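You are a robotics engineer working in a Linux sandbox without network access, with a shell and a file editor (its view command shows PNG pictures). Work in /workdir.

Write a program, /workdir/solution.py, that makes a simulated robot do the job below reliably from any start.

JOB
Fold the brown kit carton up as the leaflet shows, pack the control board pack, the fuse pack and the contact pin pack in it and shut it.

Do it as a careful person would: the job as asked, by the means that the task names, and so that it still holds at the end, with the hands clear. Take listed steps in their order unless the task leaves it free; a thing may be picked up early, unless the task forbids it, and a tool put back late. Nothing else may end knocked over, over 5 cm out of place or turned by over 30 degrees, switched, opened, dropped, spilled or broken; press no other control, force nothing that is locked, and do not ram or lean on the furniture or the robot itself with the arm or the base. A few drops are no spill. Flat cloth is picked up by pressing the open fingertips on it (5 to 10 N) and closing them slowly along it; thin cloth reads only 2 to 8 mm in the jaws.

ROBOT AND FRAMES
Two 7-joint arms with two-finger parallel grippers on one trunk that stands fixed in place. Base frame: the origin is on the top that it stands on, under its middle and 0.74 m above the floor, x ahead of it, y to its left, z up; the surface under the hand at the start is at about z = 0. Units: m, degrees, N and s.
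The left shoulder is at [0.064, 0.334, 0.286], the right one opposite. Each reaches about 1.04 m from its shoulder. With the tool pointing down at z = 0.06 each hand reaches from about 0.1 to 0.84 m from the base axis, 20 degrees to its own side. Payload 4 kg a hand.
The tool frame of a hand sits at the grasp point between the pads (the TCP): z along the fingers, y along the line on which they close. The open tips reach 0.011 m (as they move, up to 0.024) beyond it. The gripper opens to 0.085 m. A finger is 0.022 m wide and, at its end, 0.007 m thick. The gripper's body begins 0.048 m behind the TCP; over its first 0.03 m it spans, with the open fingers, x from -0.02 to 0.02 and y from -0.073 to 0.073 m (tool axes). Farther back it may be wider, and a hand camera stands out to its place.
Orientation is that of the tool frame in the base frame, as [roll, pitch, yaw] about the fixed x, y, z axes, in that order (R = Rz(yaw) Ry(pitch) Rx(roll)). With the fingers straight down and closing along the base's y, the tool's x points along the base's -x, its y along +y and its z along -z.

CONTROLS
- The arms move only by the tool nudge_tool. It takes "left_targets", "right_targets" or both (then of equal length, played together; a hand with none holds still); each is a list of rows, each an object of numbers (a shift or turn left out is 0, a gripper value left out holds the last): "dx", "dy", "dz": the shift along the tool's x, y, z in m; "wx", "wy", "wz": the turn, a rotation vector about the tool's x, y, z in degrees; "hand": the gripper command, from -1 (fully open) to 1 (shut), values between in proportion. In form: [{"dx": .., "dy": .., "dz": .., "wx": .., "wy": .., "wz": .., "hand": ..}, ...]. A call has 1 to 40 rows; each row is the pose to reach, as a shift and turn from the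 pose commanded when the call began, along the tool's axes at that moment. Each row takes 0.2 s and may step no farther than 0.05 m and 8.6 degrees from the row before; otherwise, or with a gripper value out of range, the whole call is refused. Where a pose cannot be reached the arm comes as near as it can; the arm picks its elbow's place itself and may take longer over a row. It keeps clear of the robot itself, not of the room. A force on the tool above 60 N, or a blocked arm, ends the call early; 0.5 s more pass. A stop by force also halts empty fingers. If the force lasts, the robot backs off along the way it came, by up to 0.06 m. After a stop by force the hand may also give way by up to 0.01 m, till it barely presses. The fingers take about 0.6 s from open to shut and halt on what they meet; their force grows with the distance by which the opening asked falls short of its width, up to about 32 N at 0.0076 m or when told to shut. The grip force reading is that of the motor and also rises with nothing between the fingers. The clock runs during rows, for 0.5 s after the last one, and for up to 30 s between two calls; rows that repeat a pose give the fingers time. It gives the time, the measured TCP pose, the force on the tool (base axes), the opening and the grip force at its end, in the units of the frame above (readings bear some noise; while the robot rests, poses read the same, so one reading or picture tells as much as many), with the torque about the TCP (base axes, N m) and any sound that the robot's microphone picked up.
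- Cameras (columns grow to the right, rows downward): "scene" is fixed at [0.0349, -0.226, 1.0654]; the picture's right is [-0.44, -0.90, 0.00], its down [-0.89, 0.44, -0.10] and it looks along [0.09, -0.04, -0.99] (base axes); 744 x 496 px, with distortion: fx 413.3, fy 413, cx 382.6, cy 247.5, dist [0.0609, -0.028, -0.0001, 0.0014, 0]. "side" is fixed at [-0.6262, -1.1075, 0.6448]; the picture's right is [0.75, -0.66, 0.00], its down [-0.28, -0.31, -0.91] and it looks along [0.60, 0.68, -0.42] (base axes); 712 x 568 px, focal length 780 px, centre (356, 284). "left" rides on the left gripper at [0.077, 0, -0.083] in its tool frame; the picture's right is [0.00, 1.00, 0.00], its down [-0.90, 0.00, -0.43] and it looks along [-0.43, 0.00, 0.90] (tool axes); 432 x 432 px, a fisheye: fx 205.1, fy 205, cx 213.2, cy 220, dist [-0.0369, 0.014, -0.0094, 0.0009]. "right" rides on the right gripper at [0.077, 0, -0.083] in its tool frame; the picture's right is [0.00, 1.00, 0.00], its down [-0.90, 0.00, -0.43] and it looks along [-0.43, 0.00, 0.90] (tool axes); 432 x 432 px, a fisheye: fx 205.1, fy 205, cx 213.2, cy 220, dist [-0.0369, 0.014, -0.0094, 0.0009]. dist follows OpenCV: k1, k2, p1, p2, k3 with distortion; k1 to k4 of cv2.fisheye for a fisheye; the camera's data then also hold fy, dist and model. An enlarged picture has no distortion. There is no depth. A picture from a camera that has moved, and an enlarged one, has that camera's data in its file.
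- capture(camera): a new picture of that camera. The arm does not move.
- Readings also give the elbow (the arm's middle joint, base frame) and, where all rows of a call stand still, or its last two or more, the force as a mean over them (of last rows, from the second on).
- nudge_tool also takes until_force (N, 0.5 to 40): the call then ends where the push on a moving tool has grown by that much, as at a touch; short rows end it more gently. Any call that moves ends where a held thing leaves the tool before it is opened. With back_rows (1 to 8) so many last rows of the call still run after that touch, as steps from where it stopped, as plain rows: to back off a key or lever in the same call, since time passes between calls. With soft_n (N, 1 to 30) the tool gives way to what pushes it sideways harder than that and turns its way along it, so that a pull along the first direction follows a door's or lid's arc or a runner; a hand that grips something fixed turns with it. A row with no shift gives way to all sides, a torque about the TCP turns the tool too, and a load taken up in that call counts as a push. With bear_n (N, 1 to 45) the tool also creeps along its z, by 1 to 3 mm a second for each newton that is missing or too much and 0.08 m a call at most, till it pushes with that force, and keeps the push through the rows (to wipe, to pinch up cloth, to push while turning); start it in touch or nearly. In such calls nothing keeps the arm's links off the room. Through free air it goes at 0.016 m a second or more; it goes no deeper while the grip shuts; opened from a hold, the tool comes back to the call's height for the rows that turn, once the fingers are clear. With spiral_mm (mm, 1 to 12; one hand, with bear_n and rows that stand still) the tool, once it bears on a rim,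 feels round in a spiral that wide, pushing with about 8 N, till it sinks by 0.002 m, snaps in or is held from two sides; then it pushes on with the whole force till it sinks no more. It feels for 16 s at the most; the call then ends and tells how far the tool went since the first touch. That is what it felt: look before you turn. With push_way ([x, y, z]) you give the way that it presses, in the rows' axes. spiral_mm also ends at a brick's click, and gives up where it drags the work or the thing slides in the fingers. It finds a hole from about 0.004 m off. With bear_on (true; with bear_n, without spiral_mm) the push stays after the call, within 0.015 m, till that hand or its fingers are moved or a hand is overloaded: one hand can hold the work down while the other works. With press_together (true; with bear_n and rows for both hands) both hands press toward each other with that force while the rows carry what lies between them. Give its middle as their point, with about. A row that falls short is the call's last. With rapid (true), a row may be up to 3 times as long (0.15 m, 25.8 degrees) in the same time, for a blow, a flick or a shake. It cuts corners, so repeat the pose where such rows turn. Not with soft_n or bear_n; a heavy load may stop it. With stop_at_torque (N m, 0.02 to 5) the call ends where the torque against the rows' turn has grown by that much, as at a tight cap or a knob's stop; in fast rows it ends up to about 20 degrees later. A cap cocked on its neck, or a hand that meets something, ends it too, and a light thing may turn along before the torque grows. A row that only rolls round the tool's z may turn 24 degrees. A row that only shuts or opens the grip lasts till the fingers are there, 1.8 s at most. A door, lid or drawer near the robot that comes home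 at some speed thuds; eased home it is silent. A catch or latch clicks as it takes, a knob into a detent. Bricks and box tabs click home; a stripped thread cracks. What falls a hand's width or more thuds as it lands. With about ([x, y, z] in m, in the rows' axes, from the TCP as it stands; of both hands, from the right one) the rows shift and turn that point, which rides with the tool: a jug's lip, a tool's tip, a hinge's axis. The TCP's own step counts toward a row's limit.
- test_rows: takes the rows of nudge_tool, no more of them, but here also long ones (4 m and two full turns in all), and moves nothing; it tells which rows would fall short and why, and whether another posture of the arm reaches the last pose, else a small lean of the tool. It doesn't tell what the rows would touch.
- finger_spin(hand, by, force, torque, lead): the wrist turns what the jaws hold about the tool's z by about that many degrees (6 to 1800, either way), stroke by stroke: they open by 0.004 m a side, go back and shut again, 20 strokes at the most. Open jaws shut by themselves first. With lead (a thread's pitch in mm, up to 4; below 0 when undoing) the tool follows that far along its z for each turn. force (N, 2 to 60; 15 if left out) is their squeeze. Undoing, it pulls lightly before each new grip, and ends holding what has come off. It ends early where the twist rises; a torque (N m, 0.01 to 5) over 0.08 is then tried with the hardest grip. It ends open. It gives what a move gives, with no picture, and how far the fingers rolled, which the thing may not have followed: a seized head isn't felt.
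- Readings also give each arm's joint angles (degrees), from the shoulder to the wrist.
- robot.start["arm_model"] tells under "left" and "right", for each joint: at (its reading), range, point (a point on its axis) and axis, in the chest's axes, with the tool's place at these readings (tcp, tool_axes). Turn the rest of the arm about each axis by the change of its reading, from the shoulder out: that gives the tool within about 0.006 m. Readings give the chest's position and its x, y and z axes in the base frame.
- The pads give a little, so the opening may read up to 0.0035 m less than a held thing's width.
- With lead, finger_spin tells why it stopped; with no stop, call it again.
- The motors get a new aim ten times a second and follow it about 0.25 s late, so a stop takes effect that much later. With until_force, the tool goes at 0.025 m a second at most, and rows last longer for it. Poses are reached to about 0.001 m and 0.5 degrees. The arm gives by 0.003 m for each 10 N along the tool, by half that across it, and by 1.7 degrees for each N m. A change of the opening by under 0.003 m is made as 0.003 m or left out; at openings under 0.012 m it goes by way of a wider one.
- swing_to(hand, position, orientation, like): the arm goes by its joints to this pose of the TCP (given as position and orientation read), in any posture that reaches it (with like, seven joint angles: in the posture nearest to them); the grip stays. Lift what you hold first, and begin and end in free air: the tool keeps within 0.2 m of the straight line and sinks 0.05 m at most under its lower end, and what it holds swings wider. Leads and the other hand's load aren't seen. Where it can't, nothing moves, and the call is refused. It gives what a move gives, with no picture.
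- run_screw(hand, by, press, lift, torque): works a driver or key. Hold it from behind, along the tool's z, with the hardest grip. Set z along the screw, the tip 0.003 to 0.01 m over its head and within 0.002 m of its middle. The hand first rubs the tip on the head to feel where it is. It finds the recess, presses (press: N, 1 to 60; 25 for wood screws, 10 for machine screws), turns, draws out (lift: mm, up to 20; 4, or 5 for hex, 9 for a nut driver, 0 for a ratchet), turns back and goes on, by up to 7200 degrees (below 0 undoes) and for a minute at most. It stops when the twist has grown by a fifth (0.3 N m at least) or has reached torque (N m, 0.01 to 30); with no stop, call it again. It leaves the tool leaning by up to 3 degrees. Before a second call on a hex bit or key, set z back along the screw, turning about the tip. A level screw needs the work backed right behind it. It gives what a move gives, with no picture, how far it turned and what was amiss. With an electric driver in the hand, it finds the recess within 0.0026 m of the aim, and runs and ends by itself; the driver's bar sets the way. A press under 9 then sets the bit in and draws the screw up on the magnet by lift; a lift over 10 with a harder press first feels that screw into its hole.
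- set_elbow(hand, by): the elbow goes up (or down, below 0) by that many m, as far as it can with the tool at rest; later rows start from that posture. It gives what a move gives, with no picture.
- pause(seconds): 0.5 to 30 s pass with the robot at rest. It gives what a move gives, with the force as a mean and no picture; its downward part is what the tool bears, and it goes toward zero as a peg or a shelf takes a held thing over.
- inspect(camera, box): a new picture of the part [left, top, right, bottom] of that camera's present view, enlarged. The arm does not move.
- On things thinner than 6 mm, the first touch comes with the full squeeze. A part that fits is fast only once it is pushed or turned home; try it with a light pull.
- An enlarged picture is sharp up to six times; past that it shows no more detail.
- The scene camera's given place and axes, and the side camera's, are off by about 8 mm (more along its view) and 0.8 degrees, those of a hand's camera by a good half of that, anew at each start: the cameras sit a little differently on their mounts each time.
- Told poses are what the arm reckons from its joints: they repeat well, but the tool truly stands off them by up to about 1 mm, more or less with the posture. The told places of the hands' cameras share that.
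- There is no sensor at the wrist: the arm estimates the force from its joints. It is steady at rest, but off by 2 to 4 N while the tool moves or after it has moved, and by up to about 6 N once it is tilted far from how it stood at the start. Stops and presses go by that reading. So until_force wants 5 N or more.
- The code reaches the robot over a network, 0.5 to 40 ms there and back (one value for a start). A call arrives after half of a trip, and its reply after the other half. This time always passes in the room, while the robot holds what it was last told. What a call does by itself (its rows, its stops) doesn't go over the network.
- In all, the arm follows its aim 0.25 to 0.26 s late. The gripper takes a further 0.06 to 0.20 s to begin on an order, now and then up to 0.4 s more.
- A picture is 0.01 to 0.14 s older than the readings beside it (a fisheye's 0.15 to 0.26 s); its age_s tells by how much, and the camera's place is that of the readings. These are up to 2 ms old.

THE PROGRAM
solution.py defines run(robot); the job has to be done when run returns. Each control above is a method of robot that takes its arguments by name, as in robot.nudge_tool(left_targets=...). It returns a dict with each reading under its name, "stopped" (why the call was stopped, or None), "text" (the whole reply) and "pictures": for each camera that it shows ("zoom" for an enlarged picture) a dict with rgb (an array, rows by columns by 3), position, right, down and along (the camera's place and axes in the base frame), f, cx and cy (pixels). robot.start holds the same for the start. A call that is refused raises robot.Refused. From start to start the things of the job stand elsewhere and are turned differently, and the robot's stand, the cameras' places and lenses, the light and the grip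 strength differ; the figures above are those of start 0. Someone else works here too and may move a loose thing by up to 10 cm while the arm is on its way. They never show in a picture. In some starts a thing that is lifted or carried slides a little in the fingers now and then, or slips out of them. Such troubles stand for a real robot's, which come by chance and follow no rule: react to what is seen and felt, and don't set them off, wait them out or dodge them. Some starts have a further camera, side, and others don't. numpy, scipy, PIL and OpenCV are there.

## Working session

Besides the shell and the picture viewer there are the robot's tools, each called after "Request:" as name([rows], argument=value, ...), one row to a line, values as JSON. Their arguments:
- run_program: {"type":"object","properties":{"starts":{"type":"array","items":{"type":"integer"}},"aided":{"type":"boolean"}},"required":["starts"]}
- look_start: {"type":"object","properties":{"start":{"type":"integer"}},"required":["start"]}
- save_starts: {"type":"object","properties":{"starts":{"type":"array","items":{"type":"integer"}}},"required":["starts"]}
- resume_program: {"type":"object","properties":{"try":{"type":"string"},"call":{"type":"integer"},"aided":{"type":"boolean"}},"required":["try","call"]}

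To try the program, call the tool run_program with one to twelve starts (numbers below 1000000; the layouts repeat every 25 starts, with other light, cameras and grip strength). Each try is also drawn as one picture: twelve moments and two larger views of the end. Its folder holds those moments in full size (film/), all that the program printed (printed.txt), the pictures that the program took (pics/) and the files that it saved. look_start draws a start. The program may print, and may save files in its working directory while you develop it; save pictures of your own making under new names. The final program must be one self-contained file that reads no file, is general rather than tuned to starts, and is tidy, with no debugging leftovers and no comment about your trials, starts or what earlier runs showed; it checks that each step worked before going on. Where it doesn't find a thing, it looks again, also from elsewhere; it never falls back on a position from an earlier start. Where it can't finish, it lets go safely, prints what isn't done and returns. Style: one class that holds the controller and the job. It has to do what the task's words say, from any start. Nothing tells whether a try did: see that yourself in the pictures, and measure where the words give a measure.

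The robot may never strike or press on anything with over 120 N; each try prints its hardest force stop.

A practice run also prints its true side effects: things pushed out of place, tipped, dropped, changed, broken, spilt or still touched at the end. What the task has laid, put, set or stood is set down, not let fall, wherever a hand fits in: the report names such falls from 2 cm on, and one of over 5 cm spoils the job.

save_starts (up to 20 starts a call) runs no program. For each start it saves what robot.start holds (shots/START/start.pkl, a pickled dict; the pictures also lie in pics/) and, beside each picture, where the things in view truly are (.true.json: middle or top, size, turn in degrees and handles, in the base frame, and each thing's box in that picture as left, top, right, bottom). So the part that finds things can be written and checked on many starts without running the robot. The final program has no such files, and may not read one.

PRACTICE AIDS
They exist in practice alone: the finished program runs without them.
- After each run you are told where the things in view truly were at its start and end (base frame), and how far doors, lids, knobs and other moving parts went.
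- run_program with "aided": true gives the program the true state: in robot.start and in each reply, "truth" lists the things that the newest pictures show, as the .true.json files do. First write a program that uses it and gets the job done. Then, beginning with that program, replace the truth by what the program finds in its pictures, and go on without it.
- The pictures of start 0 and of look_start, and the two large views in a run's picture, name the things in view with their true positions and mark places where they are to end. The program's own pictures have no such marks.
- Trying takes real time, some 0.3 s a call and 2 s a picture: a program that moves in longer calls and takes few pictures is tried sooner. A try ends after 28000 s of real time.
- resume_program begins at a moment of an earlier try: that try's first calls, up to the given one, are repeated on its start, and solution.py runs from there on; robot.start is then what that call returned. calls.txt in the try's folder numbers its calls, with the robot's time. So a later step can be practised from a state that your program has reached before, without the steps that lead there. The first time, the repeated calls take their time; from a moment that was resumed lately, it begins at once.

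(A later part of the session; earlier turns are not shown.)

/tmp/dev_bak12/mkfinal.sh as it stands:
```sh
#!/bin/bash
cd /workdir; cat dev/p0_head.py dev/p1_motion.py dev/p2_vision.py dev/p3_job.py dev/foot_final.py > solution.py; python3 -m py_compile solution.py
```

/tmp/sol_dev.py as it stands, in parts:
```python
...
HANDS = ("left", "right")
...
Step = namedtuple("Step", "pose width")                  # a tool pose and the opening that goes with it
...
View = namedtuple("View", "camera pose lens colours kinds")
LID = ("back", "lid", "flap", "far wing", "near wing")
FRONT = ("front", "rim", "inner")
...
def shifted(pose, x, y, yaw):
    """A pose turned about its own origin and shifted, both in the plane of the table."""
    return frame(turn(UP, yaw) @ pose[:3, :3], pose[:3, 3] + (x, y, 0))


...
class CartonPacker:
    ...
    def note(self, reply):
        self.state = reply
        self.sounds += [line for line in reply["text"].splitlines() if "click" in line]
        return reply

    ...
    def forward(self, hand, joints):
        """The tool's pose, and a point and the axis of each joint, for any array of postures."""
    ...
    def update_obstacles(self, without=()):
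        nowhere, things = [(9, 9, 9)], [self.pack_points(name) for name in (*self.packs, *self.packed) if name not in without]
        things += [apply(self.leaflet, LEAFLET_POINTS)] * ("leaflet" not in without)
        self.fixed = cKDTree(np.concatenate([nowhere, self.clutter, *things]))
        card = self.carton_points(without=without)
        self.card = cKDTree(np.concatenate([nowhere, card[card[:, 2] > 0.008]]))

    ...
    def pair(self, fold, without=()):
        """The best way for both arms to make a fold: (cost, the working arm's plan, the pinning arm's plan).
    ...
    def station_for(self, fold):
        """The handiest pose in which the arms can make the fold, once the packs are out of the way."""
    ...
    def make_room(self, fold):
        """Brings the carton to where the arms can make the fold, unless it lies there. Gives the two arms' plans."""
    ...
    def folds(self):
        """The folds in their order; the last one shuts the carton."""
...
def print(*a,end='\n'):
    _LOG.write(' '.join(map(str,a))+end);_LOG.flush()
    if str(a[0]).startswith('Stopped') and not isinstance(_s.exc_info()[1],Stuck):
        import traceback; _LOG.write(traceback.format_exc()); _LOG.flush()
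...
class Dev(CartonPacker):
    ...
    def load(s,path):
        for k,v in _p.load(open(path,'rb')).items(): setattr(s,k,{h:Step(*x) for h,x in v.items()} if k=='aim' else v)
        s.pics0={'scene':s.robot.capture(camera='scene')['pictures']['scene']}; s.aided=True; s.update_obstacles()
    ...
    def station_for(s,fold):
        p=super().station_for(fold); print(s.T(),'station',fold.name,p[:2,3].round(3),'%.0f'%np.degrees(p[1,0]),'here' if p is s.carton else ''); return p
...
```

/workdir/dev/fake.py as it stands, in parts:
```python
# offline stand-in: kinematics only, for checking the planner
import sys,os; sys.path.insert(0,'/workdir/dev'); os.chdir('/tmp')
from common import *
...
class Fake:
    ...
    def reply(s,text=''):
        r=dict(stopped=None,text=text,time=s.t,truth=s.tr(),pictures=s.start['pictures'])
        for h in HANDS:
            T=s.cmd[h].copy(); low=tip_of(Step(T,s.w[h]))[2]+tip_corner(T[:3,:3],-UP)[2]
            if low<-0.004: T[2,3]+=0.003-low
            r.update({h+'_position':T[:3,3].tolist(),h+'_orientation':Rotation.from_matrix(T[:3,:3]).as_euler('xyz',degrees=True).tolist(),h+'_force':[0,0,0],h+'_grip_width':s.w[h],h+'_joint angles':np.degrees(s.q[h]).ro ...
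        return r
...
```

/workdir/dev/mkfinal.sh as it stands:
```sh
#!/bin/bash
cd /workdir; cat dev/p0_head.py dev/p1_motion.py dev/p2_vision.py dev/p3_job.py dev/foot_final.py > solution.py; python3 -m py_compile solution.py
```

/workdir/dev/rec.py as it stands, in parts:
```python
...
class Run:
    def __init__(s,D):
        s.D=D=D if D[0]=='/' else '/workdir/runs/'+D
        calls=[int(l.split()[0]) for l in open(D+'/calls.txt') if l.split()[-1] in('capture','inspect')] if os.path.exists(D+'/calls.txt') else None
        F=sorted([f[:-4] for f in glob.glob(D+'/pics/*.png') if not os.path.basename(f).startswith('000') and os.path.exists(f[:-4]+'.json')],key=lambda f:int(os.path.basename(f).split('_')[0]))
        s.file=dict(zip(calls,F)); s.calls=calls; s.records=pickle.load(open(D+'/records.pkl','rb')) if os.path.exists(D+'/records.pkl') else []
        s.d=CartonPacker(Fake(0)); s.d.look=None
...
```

```bash
cd /workdir/dev; export OMP_NUM_THREADS=1 OPENBLAS_NUM_THREADS=1; cat > /tmp/r5.py <<'EOF'
import sys; sys.path.insert(0,'/workdir/dev')
from rec import *
D='/workdir/runs/086_start170'; recs=pickle.load(open(D+'/records.pkl','rb')); sh=recs[-1]['shots'][-1]
f=Fake(20); f.i=20
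for h in HANDS: f.q[h]=np.radians(sh['joints'][h]); f.cmd[h]=f.k.forward(h,f.q[h])[0]; f.w[h]=sh['widths'][h]
d=G['Dev'](f); d.load(D+'/state645.pkl'); d.note(f.reply()); d.aim={h:Step(f.cmd[h],f.w[h]) for h in HANDS}; d.pinning=None
d.carton,d.angles=recs[-1]['got']; d.update_obstacles()
fold=[x for x in d.folds() if x.name=='far wing'][0]
print('here',d.carton[:2,3],d.pair(fold)[0])
here=d.carton; p=d.station_for(fold); 
rng=np.random.default_rng(0)
for k in range(6):
    d.carton=shifted(p,*rng.normal(size=2)*0.003,rng.normal()*2); print(round(d.pair(fold)[0],1),end=' ')
d.carton=here; d.update_obstacles(); d.make_room(fold); print('ok',d.carton[:2,3])
EOF
(SOL=/tmp/sol_dev.py timeout 280 python3 fake.py '[10]' > /tmp/f1.txt 2>&1 &); timeout 280 python3 /tmp/r5.py 2>&1 | cut -c1-200; sleep 45; cat /tmp/f1.txt | cut -c1-200
```

```text
here [0.22 0.09] inf
#1 t0 c12 station far wing [0.15 0.14] 0 
5.0 5.1 6.1 5.2 5.8 5.6 #1 t0 c29 station far wing [0.15 0.14] 0 
ok [0.15 0.13]

086_start171 673 ['lid', 'back'] new [ 1.2 -0.7] -0.3 (46,13) old [ 1.3 -0.6] -0.3 (47,11) true 38.4 24.0 
```

```bash
cd /workdir/dev; export OMP_NUM_THREADS=1 OPENBLAS_NUM_THREADS=1; for i in $(seq 40); do pgrep -f "fake.py" >/dev/null || break; sleep 3; done; tr -d '\0' < /tmp/f1.txt | cut -c1-160 | tail -12; ./mkfinal.sh; cp ../solution.py /tmp/sol_087.py; python3 -m pyflakes ../solution.py 2>&1 | head; grep -n -i -E "truth|open\(|pickle|debug|start [0-9]|run [0-9]" ../solution.py | head; tail -32 ../solution.py
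```

```text
#344 t533 c87 station lid [ 0.21  -0.055] 0 
#366 t565 c94 low route 0.32 None [ 0.17 -0.57] [ 0.18 -0.04]
#375 t577 c95 packed board [-35. -13.]
#386 t589 c102 low route 0.32 None [-0.01 -0.6 ] [ 0.25 -0.1 ]
#395 t602 c103 packed fuse [33. 45.]
#411 t623 c104 packed pin [ 37. -20.]
leaflet [ 0.237 -0.139]
 fs:2.3 ns:2.6 ffe:1.5 fbe:3.8 nfe:1.7 nbe:1.9 i:2.5 i:2.8 f:1.0 r:3.8 f:5.6 nw:1.3 fw:3.3 b:2.3 l:5.0
END carton [ 0.124 -0.16 ] mount gap 0.032 leaflet off 0.014
#461 t714 c107 END
086_start171 615 [] new [2.  0.3] -0.1 (43,7) old [2.1 0.3] -0.1 (43,7) true 32.9 21.6 
086_start171 673 ['lid', 'back'] new [ 1.2 -0.7] -0.3 (46,13) old [ 1.3 -0.6] -0.3 (47,11) true 38.4 24.0 
python3.13: No module named pyflakes
    def attempt(self, steps):
        """Takes the steps (name, action) in their order, and ends with the hands off.

        A step that fails is begun anew with the arms out of the way. If that does not help, tells what is not done.
        """
        troubles = []
        while steps and len(troubles) < 3:
            try:
                if troubles:
                    self.hands_off()
                    self.clear_view()
                steps[0][1]()
                steps, troubles = steps[1:], []
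            except Exception as reason:
                troubles.append(reason)
        if steps:
            print(f"Stopped, since {troubles[-1]}. Not done: {', '.join(dict(steps))}.")
        self.hands_off()

    def run(self):
        *folds, shutting = self.folds()
        self.attempt([("finding the carton", self.survey), ("making room at the leaflet", self.set_leaflet_back),
                      ("laying the blank out", lambda: self.slide_to(self.station_for(folds[0]))),
                      *((f"folding the {fold.name}", partial(self.make, fold)) for fold in folds),
                      ("making room to shut the carton", partial(self.make_room, shutting)),
                      *((f"packing the {name}", partial(self.pack, name)) for name in PACKS),
                      ("shutting the carton", partial(self.make, shutting)), ("setting the carton clear", self.set_carton_clear)])
        self.attempt([("putting the leaflet back", self.restore_leaflet)])


def run(robot):
    CartonPacker(robot).run()
```

Request:
run_program(starts=[212,213,214,215,216,217,218,219,220,221,222,223])

```text
start 212: the program ran to its end; ended at 1163 s after 644 calls; force stops 0; side effects: none; picture: runs/087_start212/film.png
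truly, at the start (base frame, m): brown kit carton middle [0.135, 0.155, 0.002], turned 9.0 degrees; control board pack middle [-0.009, 0.59, 0.01], turned -82.0 degrees; brown kit carton inside top [0.134, 0.157, 0.003], turned 9.0 degrees; fuse pack middle [0.202, 0.519, 0.009], turned -4.0 degrees; contact pin pack middle [0.232, -0.235, 0.009], turned -180.0 degrees; brown kit carton right front ear middle [0.265, 0.073, 0.002], turned to -0.0 degrees (shut 90.0, open 0.0); brown kit carton right side middle [0.249, 0.174, 0.002], turned to 0.0 degrees (shut 90.0, open 0.0); brown kit carton inner wall middle [0.16, 0.002, 0.002], turned to 0.0 degrees (shut 90.0, open 0.0); brown kit carton wall top middle [0.156, 0.028, 0.002], turned to -0.0 degrees (shut 90.0, open 0.0); brown kit carton front wall middle [0.151, 0.055, 0.002], turned to -0.0 degrees (shut 90.0, open 0.0); brown kit carton right lid wing middle [0.206, 0.369, 0.002], turned to 0.0 degrees (shut 90.0, open 0.0); brown kit carton right back ear middle [0.232, 0.273, 0.002], turned to 0.0 degrees (shut 90.0, open 0.0)
truly, at the end (base frame, m): brown kit carton middle [0.24, 0.156, 0.002], turned 0.0 degrees; control board pack middle [0.204, 0.139, 0.013], turned 90.0 degrees; brown kit carton inside top [0.24, 0.158, 0.003], turned 0.0 degrees; fuse pack middle [0.273, 0.202, 0.012], turned 180.0 degrees; contact pin pack middle [0.277, 0.135, 0.012], turned -90.0 degrees; brown kit carton wall top middle [0.24, 0.083, 0.05], turned to 89.5 degrees (shut 90.0, open 0.0); brown kit carton lid middle [0.24, 0.163, 0.047], turned to 94.3 degrees (shut 90.0, open 0.0); brown kit carton front wall middle [0.24, 0.079, 0.026], turned to 89.4 degrees (shut 90.0, open 0.0); brown kit carton right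 front ear middle [0.303, 0.083, 0.026], turned to 89.6 degrees (shut 90.0, open 0.0); brown kit carton inner wall middle [0.24, 0.087, 0.026], turned to 89.6 degrees (shut 90.0, open 0.0); brown kit carton back wall middle [0.24, 0.234, 0.026], turned to 87.5 degrees (shut 90.0, open 0.0); brown kit carton lid flap middle [0.24, 0.091, 0.025], turned to 85.3 degrees (shut 90.0, open 0.0); brown kit carton right back ear middle [0.305, 0.23, 0.026], turned to 89.4 degrees (shut 90.0, open 0.0); brown kit carton right lid wing middle [0.327, 0.161, 0.029], turned to 90.2 degrees (shut 90.0, open 0.0); brown kit carton left back ear middle [0.175, 0.23, 0.026], turned to 89.4 degrees (shut 90.0, open 0.0); brown kit carton right side middle [0.332, 0.156, 0.026], turned to 89.5 degrees (shut 90.0, open 0.0)
truly, parts that move: brown kit carton right front ear turns from 90 (shut) to 0 (open) degrees: -0 at the start, -56 to 144 on the way, 89.6 at the end; brown kit carton right side turns from 90 (shut) to 0 (open) degrees: 0 at the start, 0 to 154 on the way, 89.5 at the end; brown kit carton inner wall turns from 90 (shut) to 0 (open) degrees: 0 at the start, 0 to 114.4 on the way, 89.6 at the end; brown kit carton wall top turns from 90 (shut) to 0 (open) degrees: -0 at the start, -0 to 90.6 on the way, 89.5 at the end; brown kit carton front wall turns from 90 (shut) to 0 (open) degrees: -0 at the start, -1.1 to 90.6 on the way, 89.4 at the end; brown kit carton right lid wing turns from 90 (shut) to 0 (open) degrees: 0 at the start, 0 to 161.8 on the way, 90.2 at the end; brown kit carton right back ear turns from 90 (shut) to 0 (open) degrees: 0 at the start, -55.9 to 145.5 on the way, 89.4 at the end; brown kit carton back wall turns from 90 (shut) to 0 (open)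 degrees: -0 at the start, -5.1 to 90.5 on the way, 87.5 at the end

start 213: the program ran to its end; ended at 1293 s after 803 calls; force stops 0; side effects: none; picture: runs/087_start213/film.png
truly, at the start (base frame, m): brown kit carton middle [0.077, -0.156, 0.002], turned 170.0 degrees; control board pack middle [0.238, -0.563, 0.01], turned -148.0 degrees; brown kit carton inside top [0.077, -0.158, 0.003], turned 170.0 degrees; fuse pack middle [0.132, -0.721, 0.009], turned -96.0 degrees; contact pin pack middle [0.173, 0.132, 0.009], turned 113.0 degrees; brown kit carton left front ear middle [0.208, -0.074, 0.002], turned to -0.0 degrees (shut 90.0, open 0.0); leaflet middle [0.48, -0.316, 0.133], turned -87.0 degrees; tape dispenser middle [0.53, -0.73, 0.036], turned -80.0 degrees; brown kit carton left side middle [0.191, -0.175, 0.002], turned to 0.0 degrees (shut 90.0, open 0.0); clipboard middle [0.46, 0.23, 0.009], turned -87.0 degrees; brown kit carton inner wall middle [0.103, -0.003, 0.002], turned to 0.0 degrees (shut 90.0, open 0.0); brown kit carton wall top middle [0.098, -0.03, 0.002], turned to -0.0 degrees (shut 90.0, open 0.0); brown kit carton front wall middle [0.094, -0.057, 0.002], turned to -0.0 degrees (shut 90.0, open 0.0); brown kit carton left back ear middle [0.174, -0.274, 0.002], turned to 0.0 degrees (shut 90.0, open 0.0)
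truly, at the end (base frame, m): brown kit carton middle [0.241, -0.118, 0.002], turned 178.0 degrees; control board pack middle [0.207, -0.105, 0.013], turned -92.0 degrees; brown kit carton inside top [0.241, -0.119, 0.003], turned 178.0 degrees; fuse pack middle [0.274, -0.17, 0.012], turned -1.0 degrees; contact pin pack middle [0.28, -0.1, 0.012], turned 88.0 degrees; brown kit carton wall top middle [0.243, -0.044, 0.05], turned to 88.3 degrees (shut 90.0, open 0.0); brown kit carton lid middle [0.24, -0.125, 0.048], turned to 94.0 degrees (shut 90.0, open 0.0); brown kit carton front wall middle [0.243, -0.041, 0.026], turned to 89.4 degrees (shut 90.0, open 0.0); brown kit carton left front ear middle [0.305, -0.046, 0.026], turned to 89.6 degrees (shut 90.0, open 0.0); brown kit carton inner wall middle [0.243, -0.048, 0.026], turned to 90.9 degrees (shut 90.0, open 0.0); brown kit carton back wall middle [0.238, -0.195, 0.026], turned to 87.5 degrees (shut 90.0, open 0.0); brown kit carton lid flap middle [0.243, -0.052, 0.026], turned to 85.7 degrees (shut 90.0, open 0.0); brown kit carton left back ear middle [0.303, -0.193, 0.026], turned to 89.4 degrees (shut 90.0, open 0.0); brown kit carton left lid wing middle [0.327, -0.125, 0.029], turned to 89.7 degrees (shut 90.0, open 0.0); brown kit carton left side middle [0.332, -0.121, 0.026], turned to 89.5 degrees (shut 90.0, open 0.0); brown kit carton right back ear middle [0.174, -0.189, 0.026], turned to 89.4 degrees (shut 90.0, open 0.0)
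truly, parts that move: brown kit carton left front ear turns from 90 (shut) to 0 (open) degrees: -0 at the start, -56 to 144.8 on the way, 89.6 at the end; brown kit carton left side turns from 90 (shut) to 0 (open) degrees: 0 at the start, 0 to 154 on the way, 89.5 at the end; brown kit carton inner wall turns from 90 (shut) to 0 (open) degrees: 0 at the start, 0 to 121 on the way, 90.9 at the end; brown kit carton wall top turns from 90 (shut) to 0 (open) degrees: -0 at the start, -0 to 89.6 on the way, 88.3 at the end; brown kit carton front wall turns from 90 (shut) to 0 (open) degrees: -0 at the start, -2.4 to 90.5 on the way, 89.4 at the end; brown kit carton left back ear turns from 90 (shut) to 0 (open) degrees: 0 at the start, -56 to 145.5 on the way, 89.4 at the end; brown kit carton back wall turns from 90 (shut) to 0 (open) degrees: -0 at the start, -3.9 to 90.5 on the way, 87.5 at the end; brown kit carton right side turns from 90 (shut) to 0 (open) degrees: 0 at the start, 0 to 152.7 on the way, 89.2 at the end

start 214: the program ran to its end; ended at 1139 s after 666 calls; force stops 0; side effects: none; picture: runs/087_start214/film.png
truly, at the start (base frame, m): brown kit carton middle [0.109, 0.172, 0.002], turned -14.0 degrees; control board pack middle [0.103, 0.686, 0.01], turned -178.0 degrees; brown kit carton inside top [0.109, 0.174, 0.003], turned -14.0 degrees; fuse pack middle [0.251, 0.509, 0.009], turned 12.0 degrees; contact pin pack middle [0.281, 0.031, 0.009], turned 92.0 degrees; brown kit carton right side middle [0.221, 0.144, 0.002], turned to 0.0 degrees (shut 90.0, open 0.0); brown kit carton right lid wing middle [0.26, 0.34, 0.002], turned to 0.0 degrees (shut 90.0, open 0.0); brown kit carton lid flap middle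 [0.18, 0.451, 0.002], turned to 0.0 degrees (shut 90.0, open 0.0); brown kit carton right front ear middle [0.196, 0.045, 0.002], turned to -0.0 degrees (shut 90.0, open 0.0); brown kit carton right back ear middle [0.246, 0.241, 0.002], turned to 0.0 degrees (shut 90.0, open 0.0); brown kit carton lid middle [0.157, 0.363, 0.002], turned to 0.0 degrees (shut 90.0, open 0.0)
truly, at the end (base frame, m): brown kit carton middle [0.243, 0.154, 0.002], turned -1.0 degrees; control board pack middle [0.207, 0.139, 0.013], turned 89.0 degrees; brown kit carton inside top [0.243, 0.156, 0.003], turned -1.0 degrees; fuse pack middle [0.275, 0.202, 0.012], turned 180.0 degrees; contact pin pack middle [0.277, 0.133, 0.012], turned 89.0 degrees; brown kit carton wall top middle [0.241, 0.081, 0.05], turned to 87.6 degrees (shut 90.0, open 0.0); brown kit carton lid middle [0.243, 0.161, 0.047], turned to 94.4 degrees (shut 90.0, open 0.0); brown kit carton front wall middle [0.241, 0.077, 0.026], turned to 89.4 degrees (shut 90.0, open 0.0); brown kit carton right front ear middle [0.303, 0.079, 0.026], turned to 89.6 degrees (shut 90.0, open 0.0); brown kit carton inner wall middle [0.241, 0.085, 0.026], turned to 91.5 degrees (shut 90.0, open 0.0); brown kit carton back wall middle [0.244, 0.232, 0.026], turned to 87.5 degrees (shut 90.0, open 0.0); brown kit carton lid flap middle [0.241, 0.089, 0.025], turned to 85.3 degrees (shut 90.0, open 0.0); brown kit carton right back ear middle [0.309, 0.226, 0.026], turned to 89.5 degrees (shut 90.0, open 0.0); brown kit carton right lid wing middle [0.329, 0.157, 0.029], turned to 90.4 degrees (shut 90.0, open 0.0); brown kit carton left back ear middle [0.18, 0.229, 0.026], turned to 89.5 degrees (shut 90.0, open 0.0); brown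 kit carton right side middle [0.334, 0.152, 0.026], turned to 89.5 degrees (shut 90.0, open 0.0)
truly, parts that move: brown kit carton right side turns from 90 (shut) to 0 (open) degrees: 0 at the start, 0 to 153.8 on the way, 89.5 at the end; brown kit carton right lid wing turns from 90 (shut) to 0 (open) degrees: 0 at the start, 0 to 161.1 on the way, 90.4 at the end; brown kit carton lid flap turns from 90 (shut) to 0 (open) degrees: 0 at the start, 0 to 105.1 on the way, 85.3 at the end; brown kit carton right front ear turns from 90 (shut) to 0 (open) degrees: -0 at the start, -55.3 to 144.8 on the way, 89.6 at the end; brown kit carton right back ear turns from 90 (shut) to 0 (open) degrees: 0 at the start, -55.2 to 145.3 on the way, 89.5 at the end; brown kit carton lid turns from 90 (shut) to 0 (open) degrees: 0 at the start, -0.5 to 94.4 on the way, 94.4 at the end; brown kit carton back wall turns from 90 (shut) to 0 (open) degrees: -0 at the start, -4.7 to 90.5 on the way, 87.5 at the end; brown kit carton front wall turns from 90 (shut) to 0 (open) degrees: -0 at the start, -0.9 to 90.5 on the way, 89.4 at the end

start 215: the program ran to its end; ended at 1266 s after 741 calls; force stops 0; side effects: none; picture: runs/087_start215/film.png
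truly, at the start (base frame, m): brown kit carton middle [0.126, 0.147, 0.002], turned -4.0 degrees; control board pack middle [-0.014, 0.607, 0.01], turned -58.0 degrees; brown kit carton inside top [0.127, 0.148, 0.003], turned -4.0 degrees; fuse pack middle [0.195, 0.646, 0.009], turned 156.0 degrees; contact pin pack middle [0.024, -0.116, 0.009], turned -30.0 degrees; brown kit carton right front ear middle [0.234, 0.036, 0.002], turned to -0.0 degrees (shut 90.0, open 0.0); brown kit carton right side middle [0.242, 0.138, 0.002], turned to 0.0 degrees (shut 90.0, open 0.0); brown kit carton right back ear middle [0.249, 0.238, 0.002], turned to 0.0 degrees (shut 90.0, open 0.0); brown kit carton front wall middle [0.119, 0.046, 0.002], turned to -0.0 degrees (shut 90.0, open 0.0); brown kit carton wall top middle [0.117, 0.019, 0.002], turned to -0.0 degrees (shut 90.0, open 0.0); brown kit carton inner wall middle [0.115, -0.008, 0.002], turned to 0.0 degrees (shut 90.0, open 0.0); brown kit carton back wall middle [0.134, 0.247, 0.002], turned to -0.0 degrees (shut 90.0, open 0.0); brown kit carton right lid wing middle [0.246, 0.338, 0.002], turned to 0.0 degrees (shut 90.0, open 0.0)
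truly, at the end (base frame, m): brown kit carton middle [0.241, 0.157, 0.002], turned 0.0 degrees; control board pack middle [0.205, 0.145, 0.013], turned 90.0 degrees; brown kit carton inside top [0.241, 0.159, 0.003], turned 0.0 degrees; fuse pack middle [0.274, 0.202, 0.012], turned 1.0 degrees; contact pin pack middle [0.277, 0.137, 0.012], turned 89.0 degrees; brown kit carton wall top middle [0.24, 0.084, 0.05], turned to 88.4 degrees (shut 90.0, open 0.0); brown kit carton lid middle [0.241, 0.165, 0.048], turned to 93.7 degrees (shut 90.0, open 0.0); brown kit carton front wall middle [0.24, 0.081, 0.026], turned to 89.4 degrees (shut 90.0, open 0.0); brown kit carton inner wall middle [0.24, 0.088, 0.026], turned to 90.8 degrees (shut 90.0, open 0.0); brown kit carton right front ear middle [0.303, 0.084, 0.026], turned to 89.6 degrees (shut 90.0, open 0.0); brown kit carton lid flap middle [0.24, 0.092, 0.027], turned to 86.0 degrees (shut 90.0, open 0.0); brown kit carton back wall middle [0.241, 0.235, 0.026], turned to 87.5 degrees (shut 90.0, open 0.0); brown kit carton right back ear middle [0.306, 0.231, 0.026], turned to 89.5 degrees (shut 90.0, open 0.0); brown kit carton right lid wing middle [0.327, 0.161, 0.03], turned to 90.6 degrees (shut 90.0, open 0.0); brown kit carton left back ear middle [0.176, 0.231, 0.026], turned to 89.4 degrees (shut 90.0, open 0.0); brown kit carton left front ear middle [0.178, 0.084, 0.026], turned to 89.6 degrees (shut 90.0, open 0.0)
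truly, parts that move: brown kit carton right front ear turns from 90 (shut) to 0 (open) degrees: -0 at the start, -50.4 to 144.1 on the way, 89.6 at the end; brown kit carton right side turns from 90 (shut) to 0 (open) degrees: 0 at the start, 0 to 152.4 on the way, 89.4 at the end; brown kit carton right back ear turns from 90 (shut) to 0 (open) degrees: 0 at the start, -50.4 to 144.5 on the way, 89.5 at the end; brown kit carton front wall turns from 90 (shut) to 0 (open) degrees: -0 at the start, -0.3 to 90.6 on the way, 89.4 at the end; brown kit carton wall top turns from 90 (shut) to 0 (open) degrees: -0 at the start, -0 to 89.4 on the way, 88.4 at the end; brown kit carton inner wall turns from 90 (shut) to 0 (open) degrees: 0 at the start, 0 to 116.7 on the way, 90.8 at the end; brown kit carton back wall turns from 90 (shut) to 0 (open) degrees: -0 at the start, -3.5 to 90.5 on the way, 87.5 at the end; brown kit carton right lid wing turns from 90 (shut) to 0 (open) degrees: 0 at the start, 0 to 162.9 on the way, 90.6 at the end

start 216: the program ran to its end; ended at 1053 s after 617 calls; force stops 1, the hardest at 60 N; side effects: none; picture: runs/087_start216/film.png
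truly, at the start (base frame, m): brown kit carton middle [0.233, -0.298, 0.002], turned 14.0 degrees; control board pack middle [0.035, 0.133, 0.01], turned 83.0 degrees; brown kit carton inside top [0.233, -0.297, 0.003], turned 14.0 degrees; fuse pack middle [0.172, 0.081, 0.009], turned -9.0 degrees; contact pin pack middle [0.097, -0.637, 0.009], turned 123.0 degrees; brown kit carton right lid wing middle [0.287, -0.08, 0.002], turned to 0.0 degrees (shut 90.0, open 0.0); brown kit carton right back ear middle [0.321, -0.173, 0.002], turned to 0.0 degrees (shut 90.0, open 0.0); brown kit carton right front ear middle [0.37, -0.37, 0.002], turned to -0.0 degrees (shut 90.0, open 0.0); brown kit carton inner wall middle [0.27, -0.449, 0.002], turned to 0.0 degrees (shut 90.0, open 0.0); brown kit carton wall top middle [0.264, -0.423, 0.002], turned to -0.0 degrees (shut 90.0, open 0.0); brown kit carton lid middle [0.186, -0.108, 0.002], turned to 0.0 degrees (shut 90.0, open 0.0); brown kit carton front wall middle [0.257, -0.396, 0.002], turned to -0.0 degrees (shut 90.0, open 0.0); brown kit carton lid flap middle [0.164, -0.019, 0.002], turned to 0.0 degrees (shut 90.0, open 0.0); brown kit carton right side middle [0.345, -0.271, 0.002], turned to 0.0 degrees (shut 90.0, open 0.0); brown kit carton back wall middle [0.209, -0.2, 0.002], turned to -0.0 degrees (shut 90.0, open 0.0); brown kit carton left front ear middle [0.145, -0.425, 0.002], turned to -0.0 degrees (shut 90.0, open 0.0)
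truly, at the end (base frame, m): brown kit carton middle [0.24, 0.072, 0.002], turned 0.0 degrees; control board pack middle [0.204, 0.061, 0.013], turned 89.0 degrees; brown kit carton inside top [0.24, 0.074, 0.003], turned 0.0 degrees; fuse pack middle [0.273, 0.116, 0.012], turned -1.0 degrees; contact pin pack middle [0.277, 0.052, 0.012], turned -91.0 degrees; brown kit carton wall top middle [0.239, -0.002, 0.049], turned to 93.7 degrees (shut 90.0, open 0.0); brown kit carton lid middle [0.24, 0.079, 0.048], turned to 94.0 degrees (shut 90.0, open 0.0); brown kit carton front wall middle [0.239, -0.005, 0.026], turned to 89.4 degrees (shut 90.0, open 0.0); brown kit carton right front ear middle [0.301, -0.002, 0.026], turned to 89.6 degrees (shut 90.0, open 0.0); brown kit carton inner wall middle [0.239, 0.002, 0.025], turned to 85.5 degrees (shut 90.0, open 0.0); brown kit carton back wall middle [0.24, 0.15, 0.026], turned to 87.5 degrees (shut 90.0, open 0.0); brown kit carton lid flap middle [0.239, 0.007, 0.026], turned to 85.7 degrees (shut 90.0, open 0.0); brown kit carton right back ear middle [0.305, 0.145, 0.026], turned to 89.4 degrees (shut 90.0, open 0.0); brown kit carton right lid wing middle [0.326, 0.076, 0.029], turned to 90.9 degrees (shut 90.0, open 0.0); brown kit carton left back ear middle [0.176, 0.146, 0.026], turned to 89.4 degrees (shut 90.0, open 0.0); brown kit carton right side middle [0.331, 0.071, 0.026], turned to 89.7 degrees (shut 90.0, open 0.0)
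truly, parts that move: brown kit carton right lid wing turns from 90 (shut) to 0 (open) degrees: 0 at the start, 0 to 162.6 on the way, 90.9 at the end; brown kit carton right back ear turns from 90 (shut) to 0 (open) degrees: 0 at the start, -55.7 to 145.4 on the way, 89.4 at the end; brown kit carton right front ear turns from 90 (shut) to 0 (open) degrees: -0 at the start, -55.7 to 145 on the way, 89.6 at the end; brown kit carton inner wall turns from 90 (shut) to 0 (open) degrees: 0 at the start, 0 to 123.6 on the way, 85.5 at the end; brown kit carton wall top turns from 90 (shut) to 0 (open) degrees: -0 at the start, -0 to 94.9 on the way, 93.7 at the end; brown kit carton lid turns from 90 (shut) to 0 (open) degrees: 0 at the start, -0.6 to 94 on the way, 94 at the end; brown kit carton front wall turns from 90 (shut) to 0 (open) degrees: -0 at the start, -0.6 to 90.5 on the way, 89.4 at the end; brown kit carton lid flap turns from 90 (shut) to 0 (open) degrees: 0 at the start, 0 to 108.9 on the way, 85.7 at the end

start 217: the program ran to its end; ended at 1289 s after 743 calls; force stops 0; side effects: none; picture: runs/087_start217/film.png
truly, at the start (base frame, m): brown kit carton middle [0.057, -0.159, 0.002], turned -14.0 degrees; control board pack middle [0.149, 0.223, 0.01], turned 136.0 degrees; brown kit carton inside top [0.058, -0.157, 0.003], turned -14.0 degrees; fuse pack middle [-0.004, 0.254, 0.009], turned -169.0 degrees; contact pin pack middle [0.214, -0.361, 0.009], turned -15.0 degrees
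truly, at the end (base frame, m): brown kit carton middle [0.24, 0.154, 0.002], turned -5.0 degrees; control board pack middle [0.205, 0.143, 0.013], turned -95.0 degrees; brown kit carton inside top [0.24, 0.156, 0.003], turned -5.0 degrees; fuse pack middle [0.278, 0.194, 0.012], turned -5.0 degrees; contact pin pack middle [0.278, 0.129, 0.012], turned 86.0 degrees; brown kit carton wall top middle [0.234, 0.081, 0.05], turned to 89.2 degrees (shut 90.0, open 0.0); brown kit carton lid middle [0.241, 0.161, 0.047], turned to 94.1 degrees (shut 90.0, open 0.0); brown kit carton right front ear middle [0.296, 0.076, 0.026], turned to 89.6 degrees (shut 90.0, open 0.0); brown kit carton front wall middle [0.233, 0.077, 0.026], turned to 89.4 degrees (shut 90.0, open 0.0); brown kit carton back wall middle [0.246, 0.231, 0.026], turned to 87.6 degrees (shut 90.0, open 0.0); brown kit carton inner wall middle [0.234, 0.085, 0.026], turned to 89.9 degrees (shut 90.0, open 0.0); brown kit carton lid flap middle [0.234, 0.089, 0.026], turned to 85.6 degrees (shut 90.0, open 0.0); brown kit carton right back ear middle [0.311, 0.222, 0.026], turned to 89.4 degrees (shut 90.0, open 0.0); brown kit carton right lid wing middle [0.328, 0.151, 0.029], turned to 87.8 degrees (shut 90.0, open 0.0); brown kit carton right side middle [0.331, 0.146, 0.026], turned to 89.5 degrees (shut 90.0, open 0.0); brown kit carton left front ear middle [0.171, 0.086, 0.026], turned to 89.6 degrees (shut 90.0, open 0.0)
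truly, parts that move: brown kit carton right lid wing turns from 90 (shut) to 0 (open) degrees: 0 at the start, -1.2 to 162.6 on the way, 87.8 at the end; brown kit carton right back ear turns from 90 (shut) to 0 (open) degrees: 0 at the start, -52.7 to 145.2 on the way, 89.4 at the end; brown kit carton lid flap turns from 90 (shut) to 0 (open) degrees: 0 at the start, 0 to 106.5 on the way, 85.6 at the end; brown kit carton lid turns from 90 (shut) to 0 (open) degrees: 0 at the start, -12.9 to 94.1 on the way, 94.1 at the end; brown kit carton right side turns from 90 (shut) to 0 (open) degrees: 0 at the start, 0 to 153 on the way, 89.5 at the end; brown kit carton back wall turns from 90 (shut) to 0 (open) degrees: 0 at the start, -3.4 to 90.8 on the way, 87.6 at the end; brown kit carton right front ear turns from 90 (shut) to 0 (open) degrees: -0 at the start, -52.7 to 144.5 on the way, 89.6 at the end; brown kit carton front wall turns from 90 (shut) to 0 (open) degrees: -0 at the start, -0.5 to 90.5 on the way, 89.4 at the end

start 218: the program ran to its end; ended at 1265 s after 729 calls; force stops 0; side effects: none; picture: runs/087_start218/film.png
truly, at the start (base frame, m): brown kit carton middle [0.094, 0.144, 0.002], turned 5.0 degrees; control board pack middle [0.048, 0.549, 0.01], turned -45.0 degrees; brown kit carton inside top [0.094, 0.146, 0.003], turned 5.0 degrees; fuse pack middle [0.193, 0.541, 0.009], turned -137.0 degrees; contact pin pack middle [0.08, -0.172, 0.009], turned 133.0 degrees; brown kit carton right front ear middle [0.217, 0.052, 0.002], turned to -0.0 degrees (shut 90.0, open 0.0); brown kit carton right side middle [0.209, 0.154, 0.002], turned to 0.0 degrees (shut 90.0, open 0.0); brown kit carton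 wall top middle [0.104, 0.016, 0.002], turned to -0.0 degrees (shut 90.0, open 0.0); brown kit carton inner wall middle [0.107, -0.01, 0.002], turned to 0.0 degrees (shut 90.0, open 0.0); brown kit carton front wall middle [0.102, 0.044, 0.002], turned to -0.0 degrees (shut 90.0, open 0.0); brown kit carton right back ear middle [0.201, 0.254, 0.002], turned to 0.0 degrees (shut 90.0, open 0.0); brown kit carton right lid wing middle [0.182, 0.351, 0.002], turned to 0.0 degrees (shut 90.0, open 0.0); brown kit carton back wall middle [0.086, 0.245, 0.002], turned to -0.0 degrees (shut 90.0, open 0.0); brown kit carton lid flap middle [0.07, 0.43, 0.002], turned to 0.0 degrees (shut 90.0, open 0.0)
truly, at the end (base frame, m): brown kit carton middle [0.226, 0.157, 0.002], turned 0.0 degrees; control board pack middle [0.19, 0.143, 0.013], turned 89.0 degrees; brown kit carton inside top [0.226, 0.158, 0.003], turned 0.0 degrees; fuse pack middle [0.26, 0.203, 0.012], turned 0.0 degrees; contact pin pack middle [0.263, 0.136, 0.012], turned 89.0 degrees; brown kit carton wall top middle [0.225, 0.083, 0.05], turned to 89.3 degrees (shut 90.0, open 0.0); brown kit carton lid middle [0.226, 0.164, 0.048], turned to 94.0 degrees (shut 90.0, open 0.0); brown kit carton front wall middle [0.225, 0.08, 0.026], turned to 89.4 degrees (shut 90.0, open 0.0); brown kit carton right front ear middle [0.288, 0.083, 0.026], turned to 89.6 degrees (shut 90.0, open 0.0); brown kit carton inner wall middle [0.225, 0.087, 0.026], turned to 89.9 degrees (shut 90.0, open 0.0); brown kit carton back wall middle [0.226, 0.234, 0.026], turned to 87.5 degrees (shut 90.0, open 0.0); brown kit carton lid flap middle [0.225, 0.091, 0.026], turned to 85.6 degrees (shut 90.0, open 0.0); brown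 kit carton right back ear middle [0.291, 0.23, 0.026], turned to 89.4 degrees (shut 90.0, open 0.0); brown kit carton right lid wing middle [0.313, 0.161, 0.029], turned to 90.6 degrees (shut 90.0, open 0.0); brown kit carton left back ear middle [0.161, 0.23, 0.026], turned to 89.4 degrees (shut 90.0, open 0.0); brown kit carton right side middle [0.317, 0.156, 0.026], turned to 89.5 degrees (shut 90.0, open 0.0)
truly, parts that move: brown kit carton right front ear turns from 90 (shut) to 0 (open) degrees: -0 at the start, -53.5 to 145.6 on the way, 89.6 at the end; brown kit carton right side turns from 90 (shut) to 0 (open) degrees: 0 at the start, 0 to 153.2 on the way, 89.5 at the end; brown kit carton wall top turns from 90 (shut) to 0 (open) degrees: -0 at the start, -0 to 90.7 on the way, 89.3 at the end; brown kit carton inner wall turns from 90 (shut) to 0 (open) degrees: 0 at the start, 0 to 120.4 on the way, 89.9 at the end; brown kit carton front wall turns from 90 (shut) to 0 (open) degrees: -0 at the start, -3.7 to 90.6 on the way, 89.4 at the end; brown kit carton right back ear turns from 90 (shut) to 0 (open) degrees: 0 at the start, -53.5 to 143.7 on the way, 89.4 at the end; brown kit carton right lid wing turns from 90 (shut) to 0 (open) degrees: 0 at the start, 0 to 161.7 on the way, 90.6 at the end; brown kit carton back wall turns from 90 (shut) to 0 (open) degrees: -0 at the start, -4.8 to 90.5 on the way, 87.5 at the end

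start 219: the program ran to its end; ended at 1330 s after 775 calls; force stops 0; side effects: none; picture: runs/087_start219/film.png
truly, at the start (base frame, m): brown kit carton middle [0.051, -0.16, 0.002], turned -163.0 degrees; control board pack middle [-0.002, -0.598, 0.01], turned -15.0 degrees; brown kit carton inside top [0.051, -0.162, 0.003], turned -163.0 degrees; fuse pack middle [0.235, -0.619, 0.009], turned 3.0 degrees; contact pin pack middle [0.083, 0.113, 0.009], turned -160.0 degrees; leaflet middle [0.395, -0.201, 0.133], turned -102.0 degrees; brown kit carton left front ear middle [0.132, -0.029, 0.002], turned to -0.0 degrees (shut 90.0, open 0.0); brown kit carton left side middle [0.162, -0.127, 0.002], turned to 0.0 degrees (shut 90.0, open 0.0); clipboard middle [0.46, 0.23, 0.009], turned -87.0 degrees; brown kit carton left back ear middle [0.19, -0.223, 0.002], turned to 0.0 degrees (shut 90.0, open 0.0); tape dispenser middle [0.53, -0.73, 0.036], turned -80.0 degrees; brown kit carton lid flap middle [0.133, -0.435, 0.002], turned to 0.0 degrees (shut 90.0, open 0.0); brown kit carton left lid wing middle [0.209, -0.321, 0.002], turned to 0.0 degrees (shut 90.0, open 0.0); brown kit carton front wall middle [0.022, -0.064, 0.002], turned to -0.0 degrees (shut 90.0, open 0.0); brown kit carton wall top middle [0.014, -0.037, 0.002], turned to -0.0 degrees (shut 90.0, open 0.0); brown kit carton inner wall middle [0.006, -0.012, 0.002], turned to 0.0 degrees (shut 90.0, open 0.0)
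truly, at the end (base frame, m): brown kit carton middle [0.212, -0.086, 0.002], turned 171.0 degrees; control board pack middle [0.179, -0.065, 0.013], turned 81.0 degrees; brown kit carton inside top [0.212, -0.087, 0.003], turned 171.0 degrees; fuse pack middle [0.238, -0.134, 0.012], turned 172.0 degrees; leaflet middle [0.385, -0.203, 0.133], turned -103.0 degrees; brown kit carton lid middle [0.211, -0.093, 0.047], turned to 94.6 degrees (shut 90.0, open 0.0); brown kit carton back wall middle [0.199, -0.162, 0.026], turned to 87.5 degrees (shut 90.0, open 0.0); brown kit carton left lid wing middle [0.297, -0.104, 0.028], turned to 90.6 degrees (shut 90.0, open 0.0); brown kit carton left side middle [0.303, -0.101, 0.026], turned to 89.6 degrees (shut 90.0, open 0.0); brown kit carton wall top middle [0.224, -0.013, 0.05], turned to 83.7 degrees (shut 90.0, open 0.0); brown kit carton right back ear middle [0.136, -0.147, 0.026], turned to 89.4 degrees (shut 90.0, open 0.0); brown kit carton right lid wing middle [0.128, -0.076, 0.029], turned to 96.4 degrees (shut 90.0, open 0.0); brown kit carton left front ear middle [0.286, -0.023, 0.026], turned to 89.6 degrees (shut 90.0, open 0.0); brown kit carton inner wall middle [0.224, -0.017, 0.027], turned to 95.4 degrees (shut 90.0, open 0.0); brown kit carton lid flap middle [0.223, -0.021, 0.025], turned to 85.1 degrees (shut 90.0, open 0.0); brown kit carton front wall middle [0.225, -0.01, 0.026], turned to 89.4 degrees (shut 90.0, open 0.0)
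truly, parts that move: brown kit carton left front ear turns from 90 (shut) to 0 (open) degrees: -0 at the start, -60.4 to 145.2 on the way, 89.6 at the end; brown kit carton left side turns from 90 (shut) to 0 (open) degrees: 0 at the start, 0 to 155.3 on the way, 89.6 at the end; brown kit carton left back ear turns from 90 (shut) to 0 (open) degrees: 0 at the start, -60.3 to 146.4 on the way, 89.4 at the end; brown kit carton lid flap turns from 90 (shut) to 0 (open) degrees: 0 at the start, 0 to 107.8 on the way, 85.1 at the end; brown kit carton left lid wing turns from 90 (shut) to 0 (open) degrees: 0 at the start, 0 to 163.5 on the way, 90.6 at the end; brown kit carton front wall turns from 90 (shut) to 0 (open) degrees: -0 at the start, -2.4 to 90.6 on the way, 89.4 at the end; brown kit carton wall top turns from 90 (shut) to 0 (open) degrees: -0 at the start, -0 to 84.7 on the way, 83.7 at the end; brown kit carton inner wall turns from 90 (shut) to 0 (open) degrees: 0 at the start, 0 to 125 on the way, 95.4 at the end

start 220: the program ran to its end; ended at 1536 s after 903 calls; force stops 0; side effects: none; picture: runs/087_start220/film.png
truly, at the start (base frame, m): brown kit carton middle [0.087, -0.152, 0.002], turned 176.0 degrees; control board pack middle [0.275, -0.539, 0.01], turned -115.0 degrees; brown kit carton inside top [0.087, -0.154, 0.003], turned 176.0 degrees; fuse pack middle [0.118, -0.592, 0.009], turned -72.0 degrees; contact pin pack middle [0.071, 0.189, 0.009], turned -36.0 degrees; leaflet middle [0.349, -0.143, 0.133], turned -83.0 degrees; tape dispenser middle [0.48, -0.68, 0.036], turned -80.0 degrees
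truly, at the end (base frame, m): brown kit carton middle [0.142, -0.124, 0.002], turned -170.0 degrees; control board pack middle [0.104, -0.116, 0.013], turned -80.0 degrees; brown kit carton inside top [0.142, -0.126, 0.003], turned -170.0 degrees; fuse pack middle [0.181, -0.163, 0.012], turned 11.0 degrees; contact pin pack middle [0.173, -0.097, 0.012], turned -79.0 degrees; leaflet middle [0.339, -0.145, 0.133], turned -81.0 degrees; brown kit carton lid middle [0.143, -0.131, 0.047], turned to 94.9 degrees (shut 90.0, open 0.0); clipboard middle [0.415, 0.292, 0.009], turned -90.0 degrees; brown kit carton left back ear middle [0.219, -0.185, 0.026], turned to 89.4 degrees (shut 90.0, open 0.0); brown kit carton left lid wing middle [0.227, -0.113, 0.028], turned to 94.3 degrees (shut 90.0, open 0.0); brown kit carton wall top middle [0.128, -0.052, 0.05], turned to 89.0 degrees (shut 90.0, open 0.0); brown kit carton left side middle [0.232, -0.107, 0.026], turned to 89.7 degrees (shut 90.0, open 0.0); brown kit carton back wall middle [0.156, -0.2, 0.026], turned to 87.5 degrees (shut 90.0, open 0.0); brown kit carton right back ear middle [0.092, -0.208, 0.026], turned to 89.4 degrees (shut 90.0, open 0.0); brown kit carton left front ear middle [0.19, -0.04, 0.026], turned to 89.6 degrees (shut 90.0, open 0.0); brown kit carton inner wall middle [0.129, -0.055, 0.026], turned to 90.2 degrees (shut 90.0, open 0.0)
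truly, parts that move: brown kit carton left lid wing turns from 90 (shut) to 0 (open) degrees: 0 at the start, 0 to 161 on the way, 94.3 at the end; brown kit carton left front ear turns from 90 (shut) to 0 (open) degrees: -0 at the start, -59.1 to 144.9 on the way, 89.6 at the end; brown kit carton left side turns from 90 (shut) to 0 (open) degrees: 0 at the start, 0 to 154.9 on the way, 89.7 at the end; brown kit carton left back ear turns from 90 (shut) to 0 (open) degrees: 0 at the start, -59 to 146.8 on the way, 89.4 at the end; brown kit carton back wall turns from 90 (shut) to 0 (open) degrees: -0 at the start, -3.2 to 90.5 on the way, 87.5 at the end; brown kit carton front wall turns from 90 (shut) to 0 (open) degrees: -0 at the start, -0.6 to 90.6 on the way, 89.4 at the end; brown kit carton wall top turns from 90 (shut) to 0 (open) degrees: -0 at the start, -0 to 90.9 on the way, 89 at the end; brown kit carton inner wall turns from 90 (shut) to 0 (open) degrees: 0 at the start, 0 to 115.3 on the way, 90.2 at the end

start 221: the program ran to its end; ended at 1136 s after 646 calls; force stops 0; side effects: none; picture: runs/087_start221/film.png
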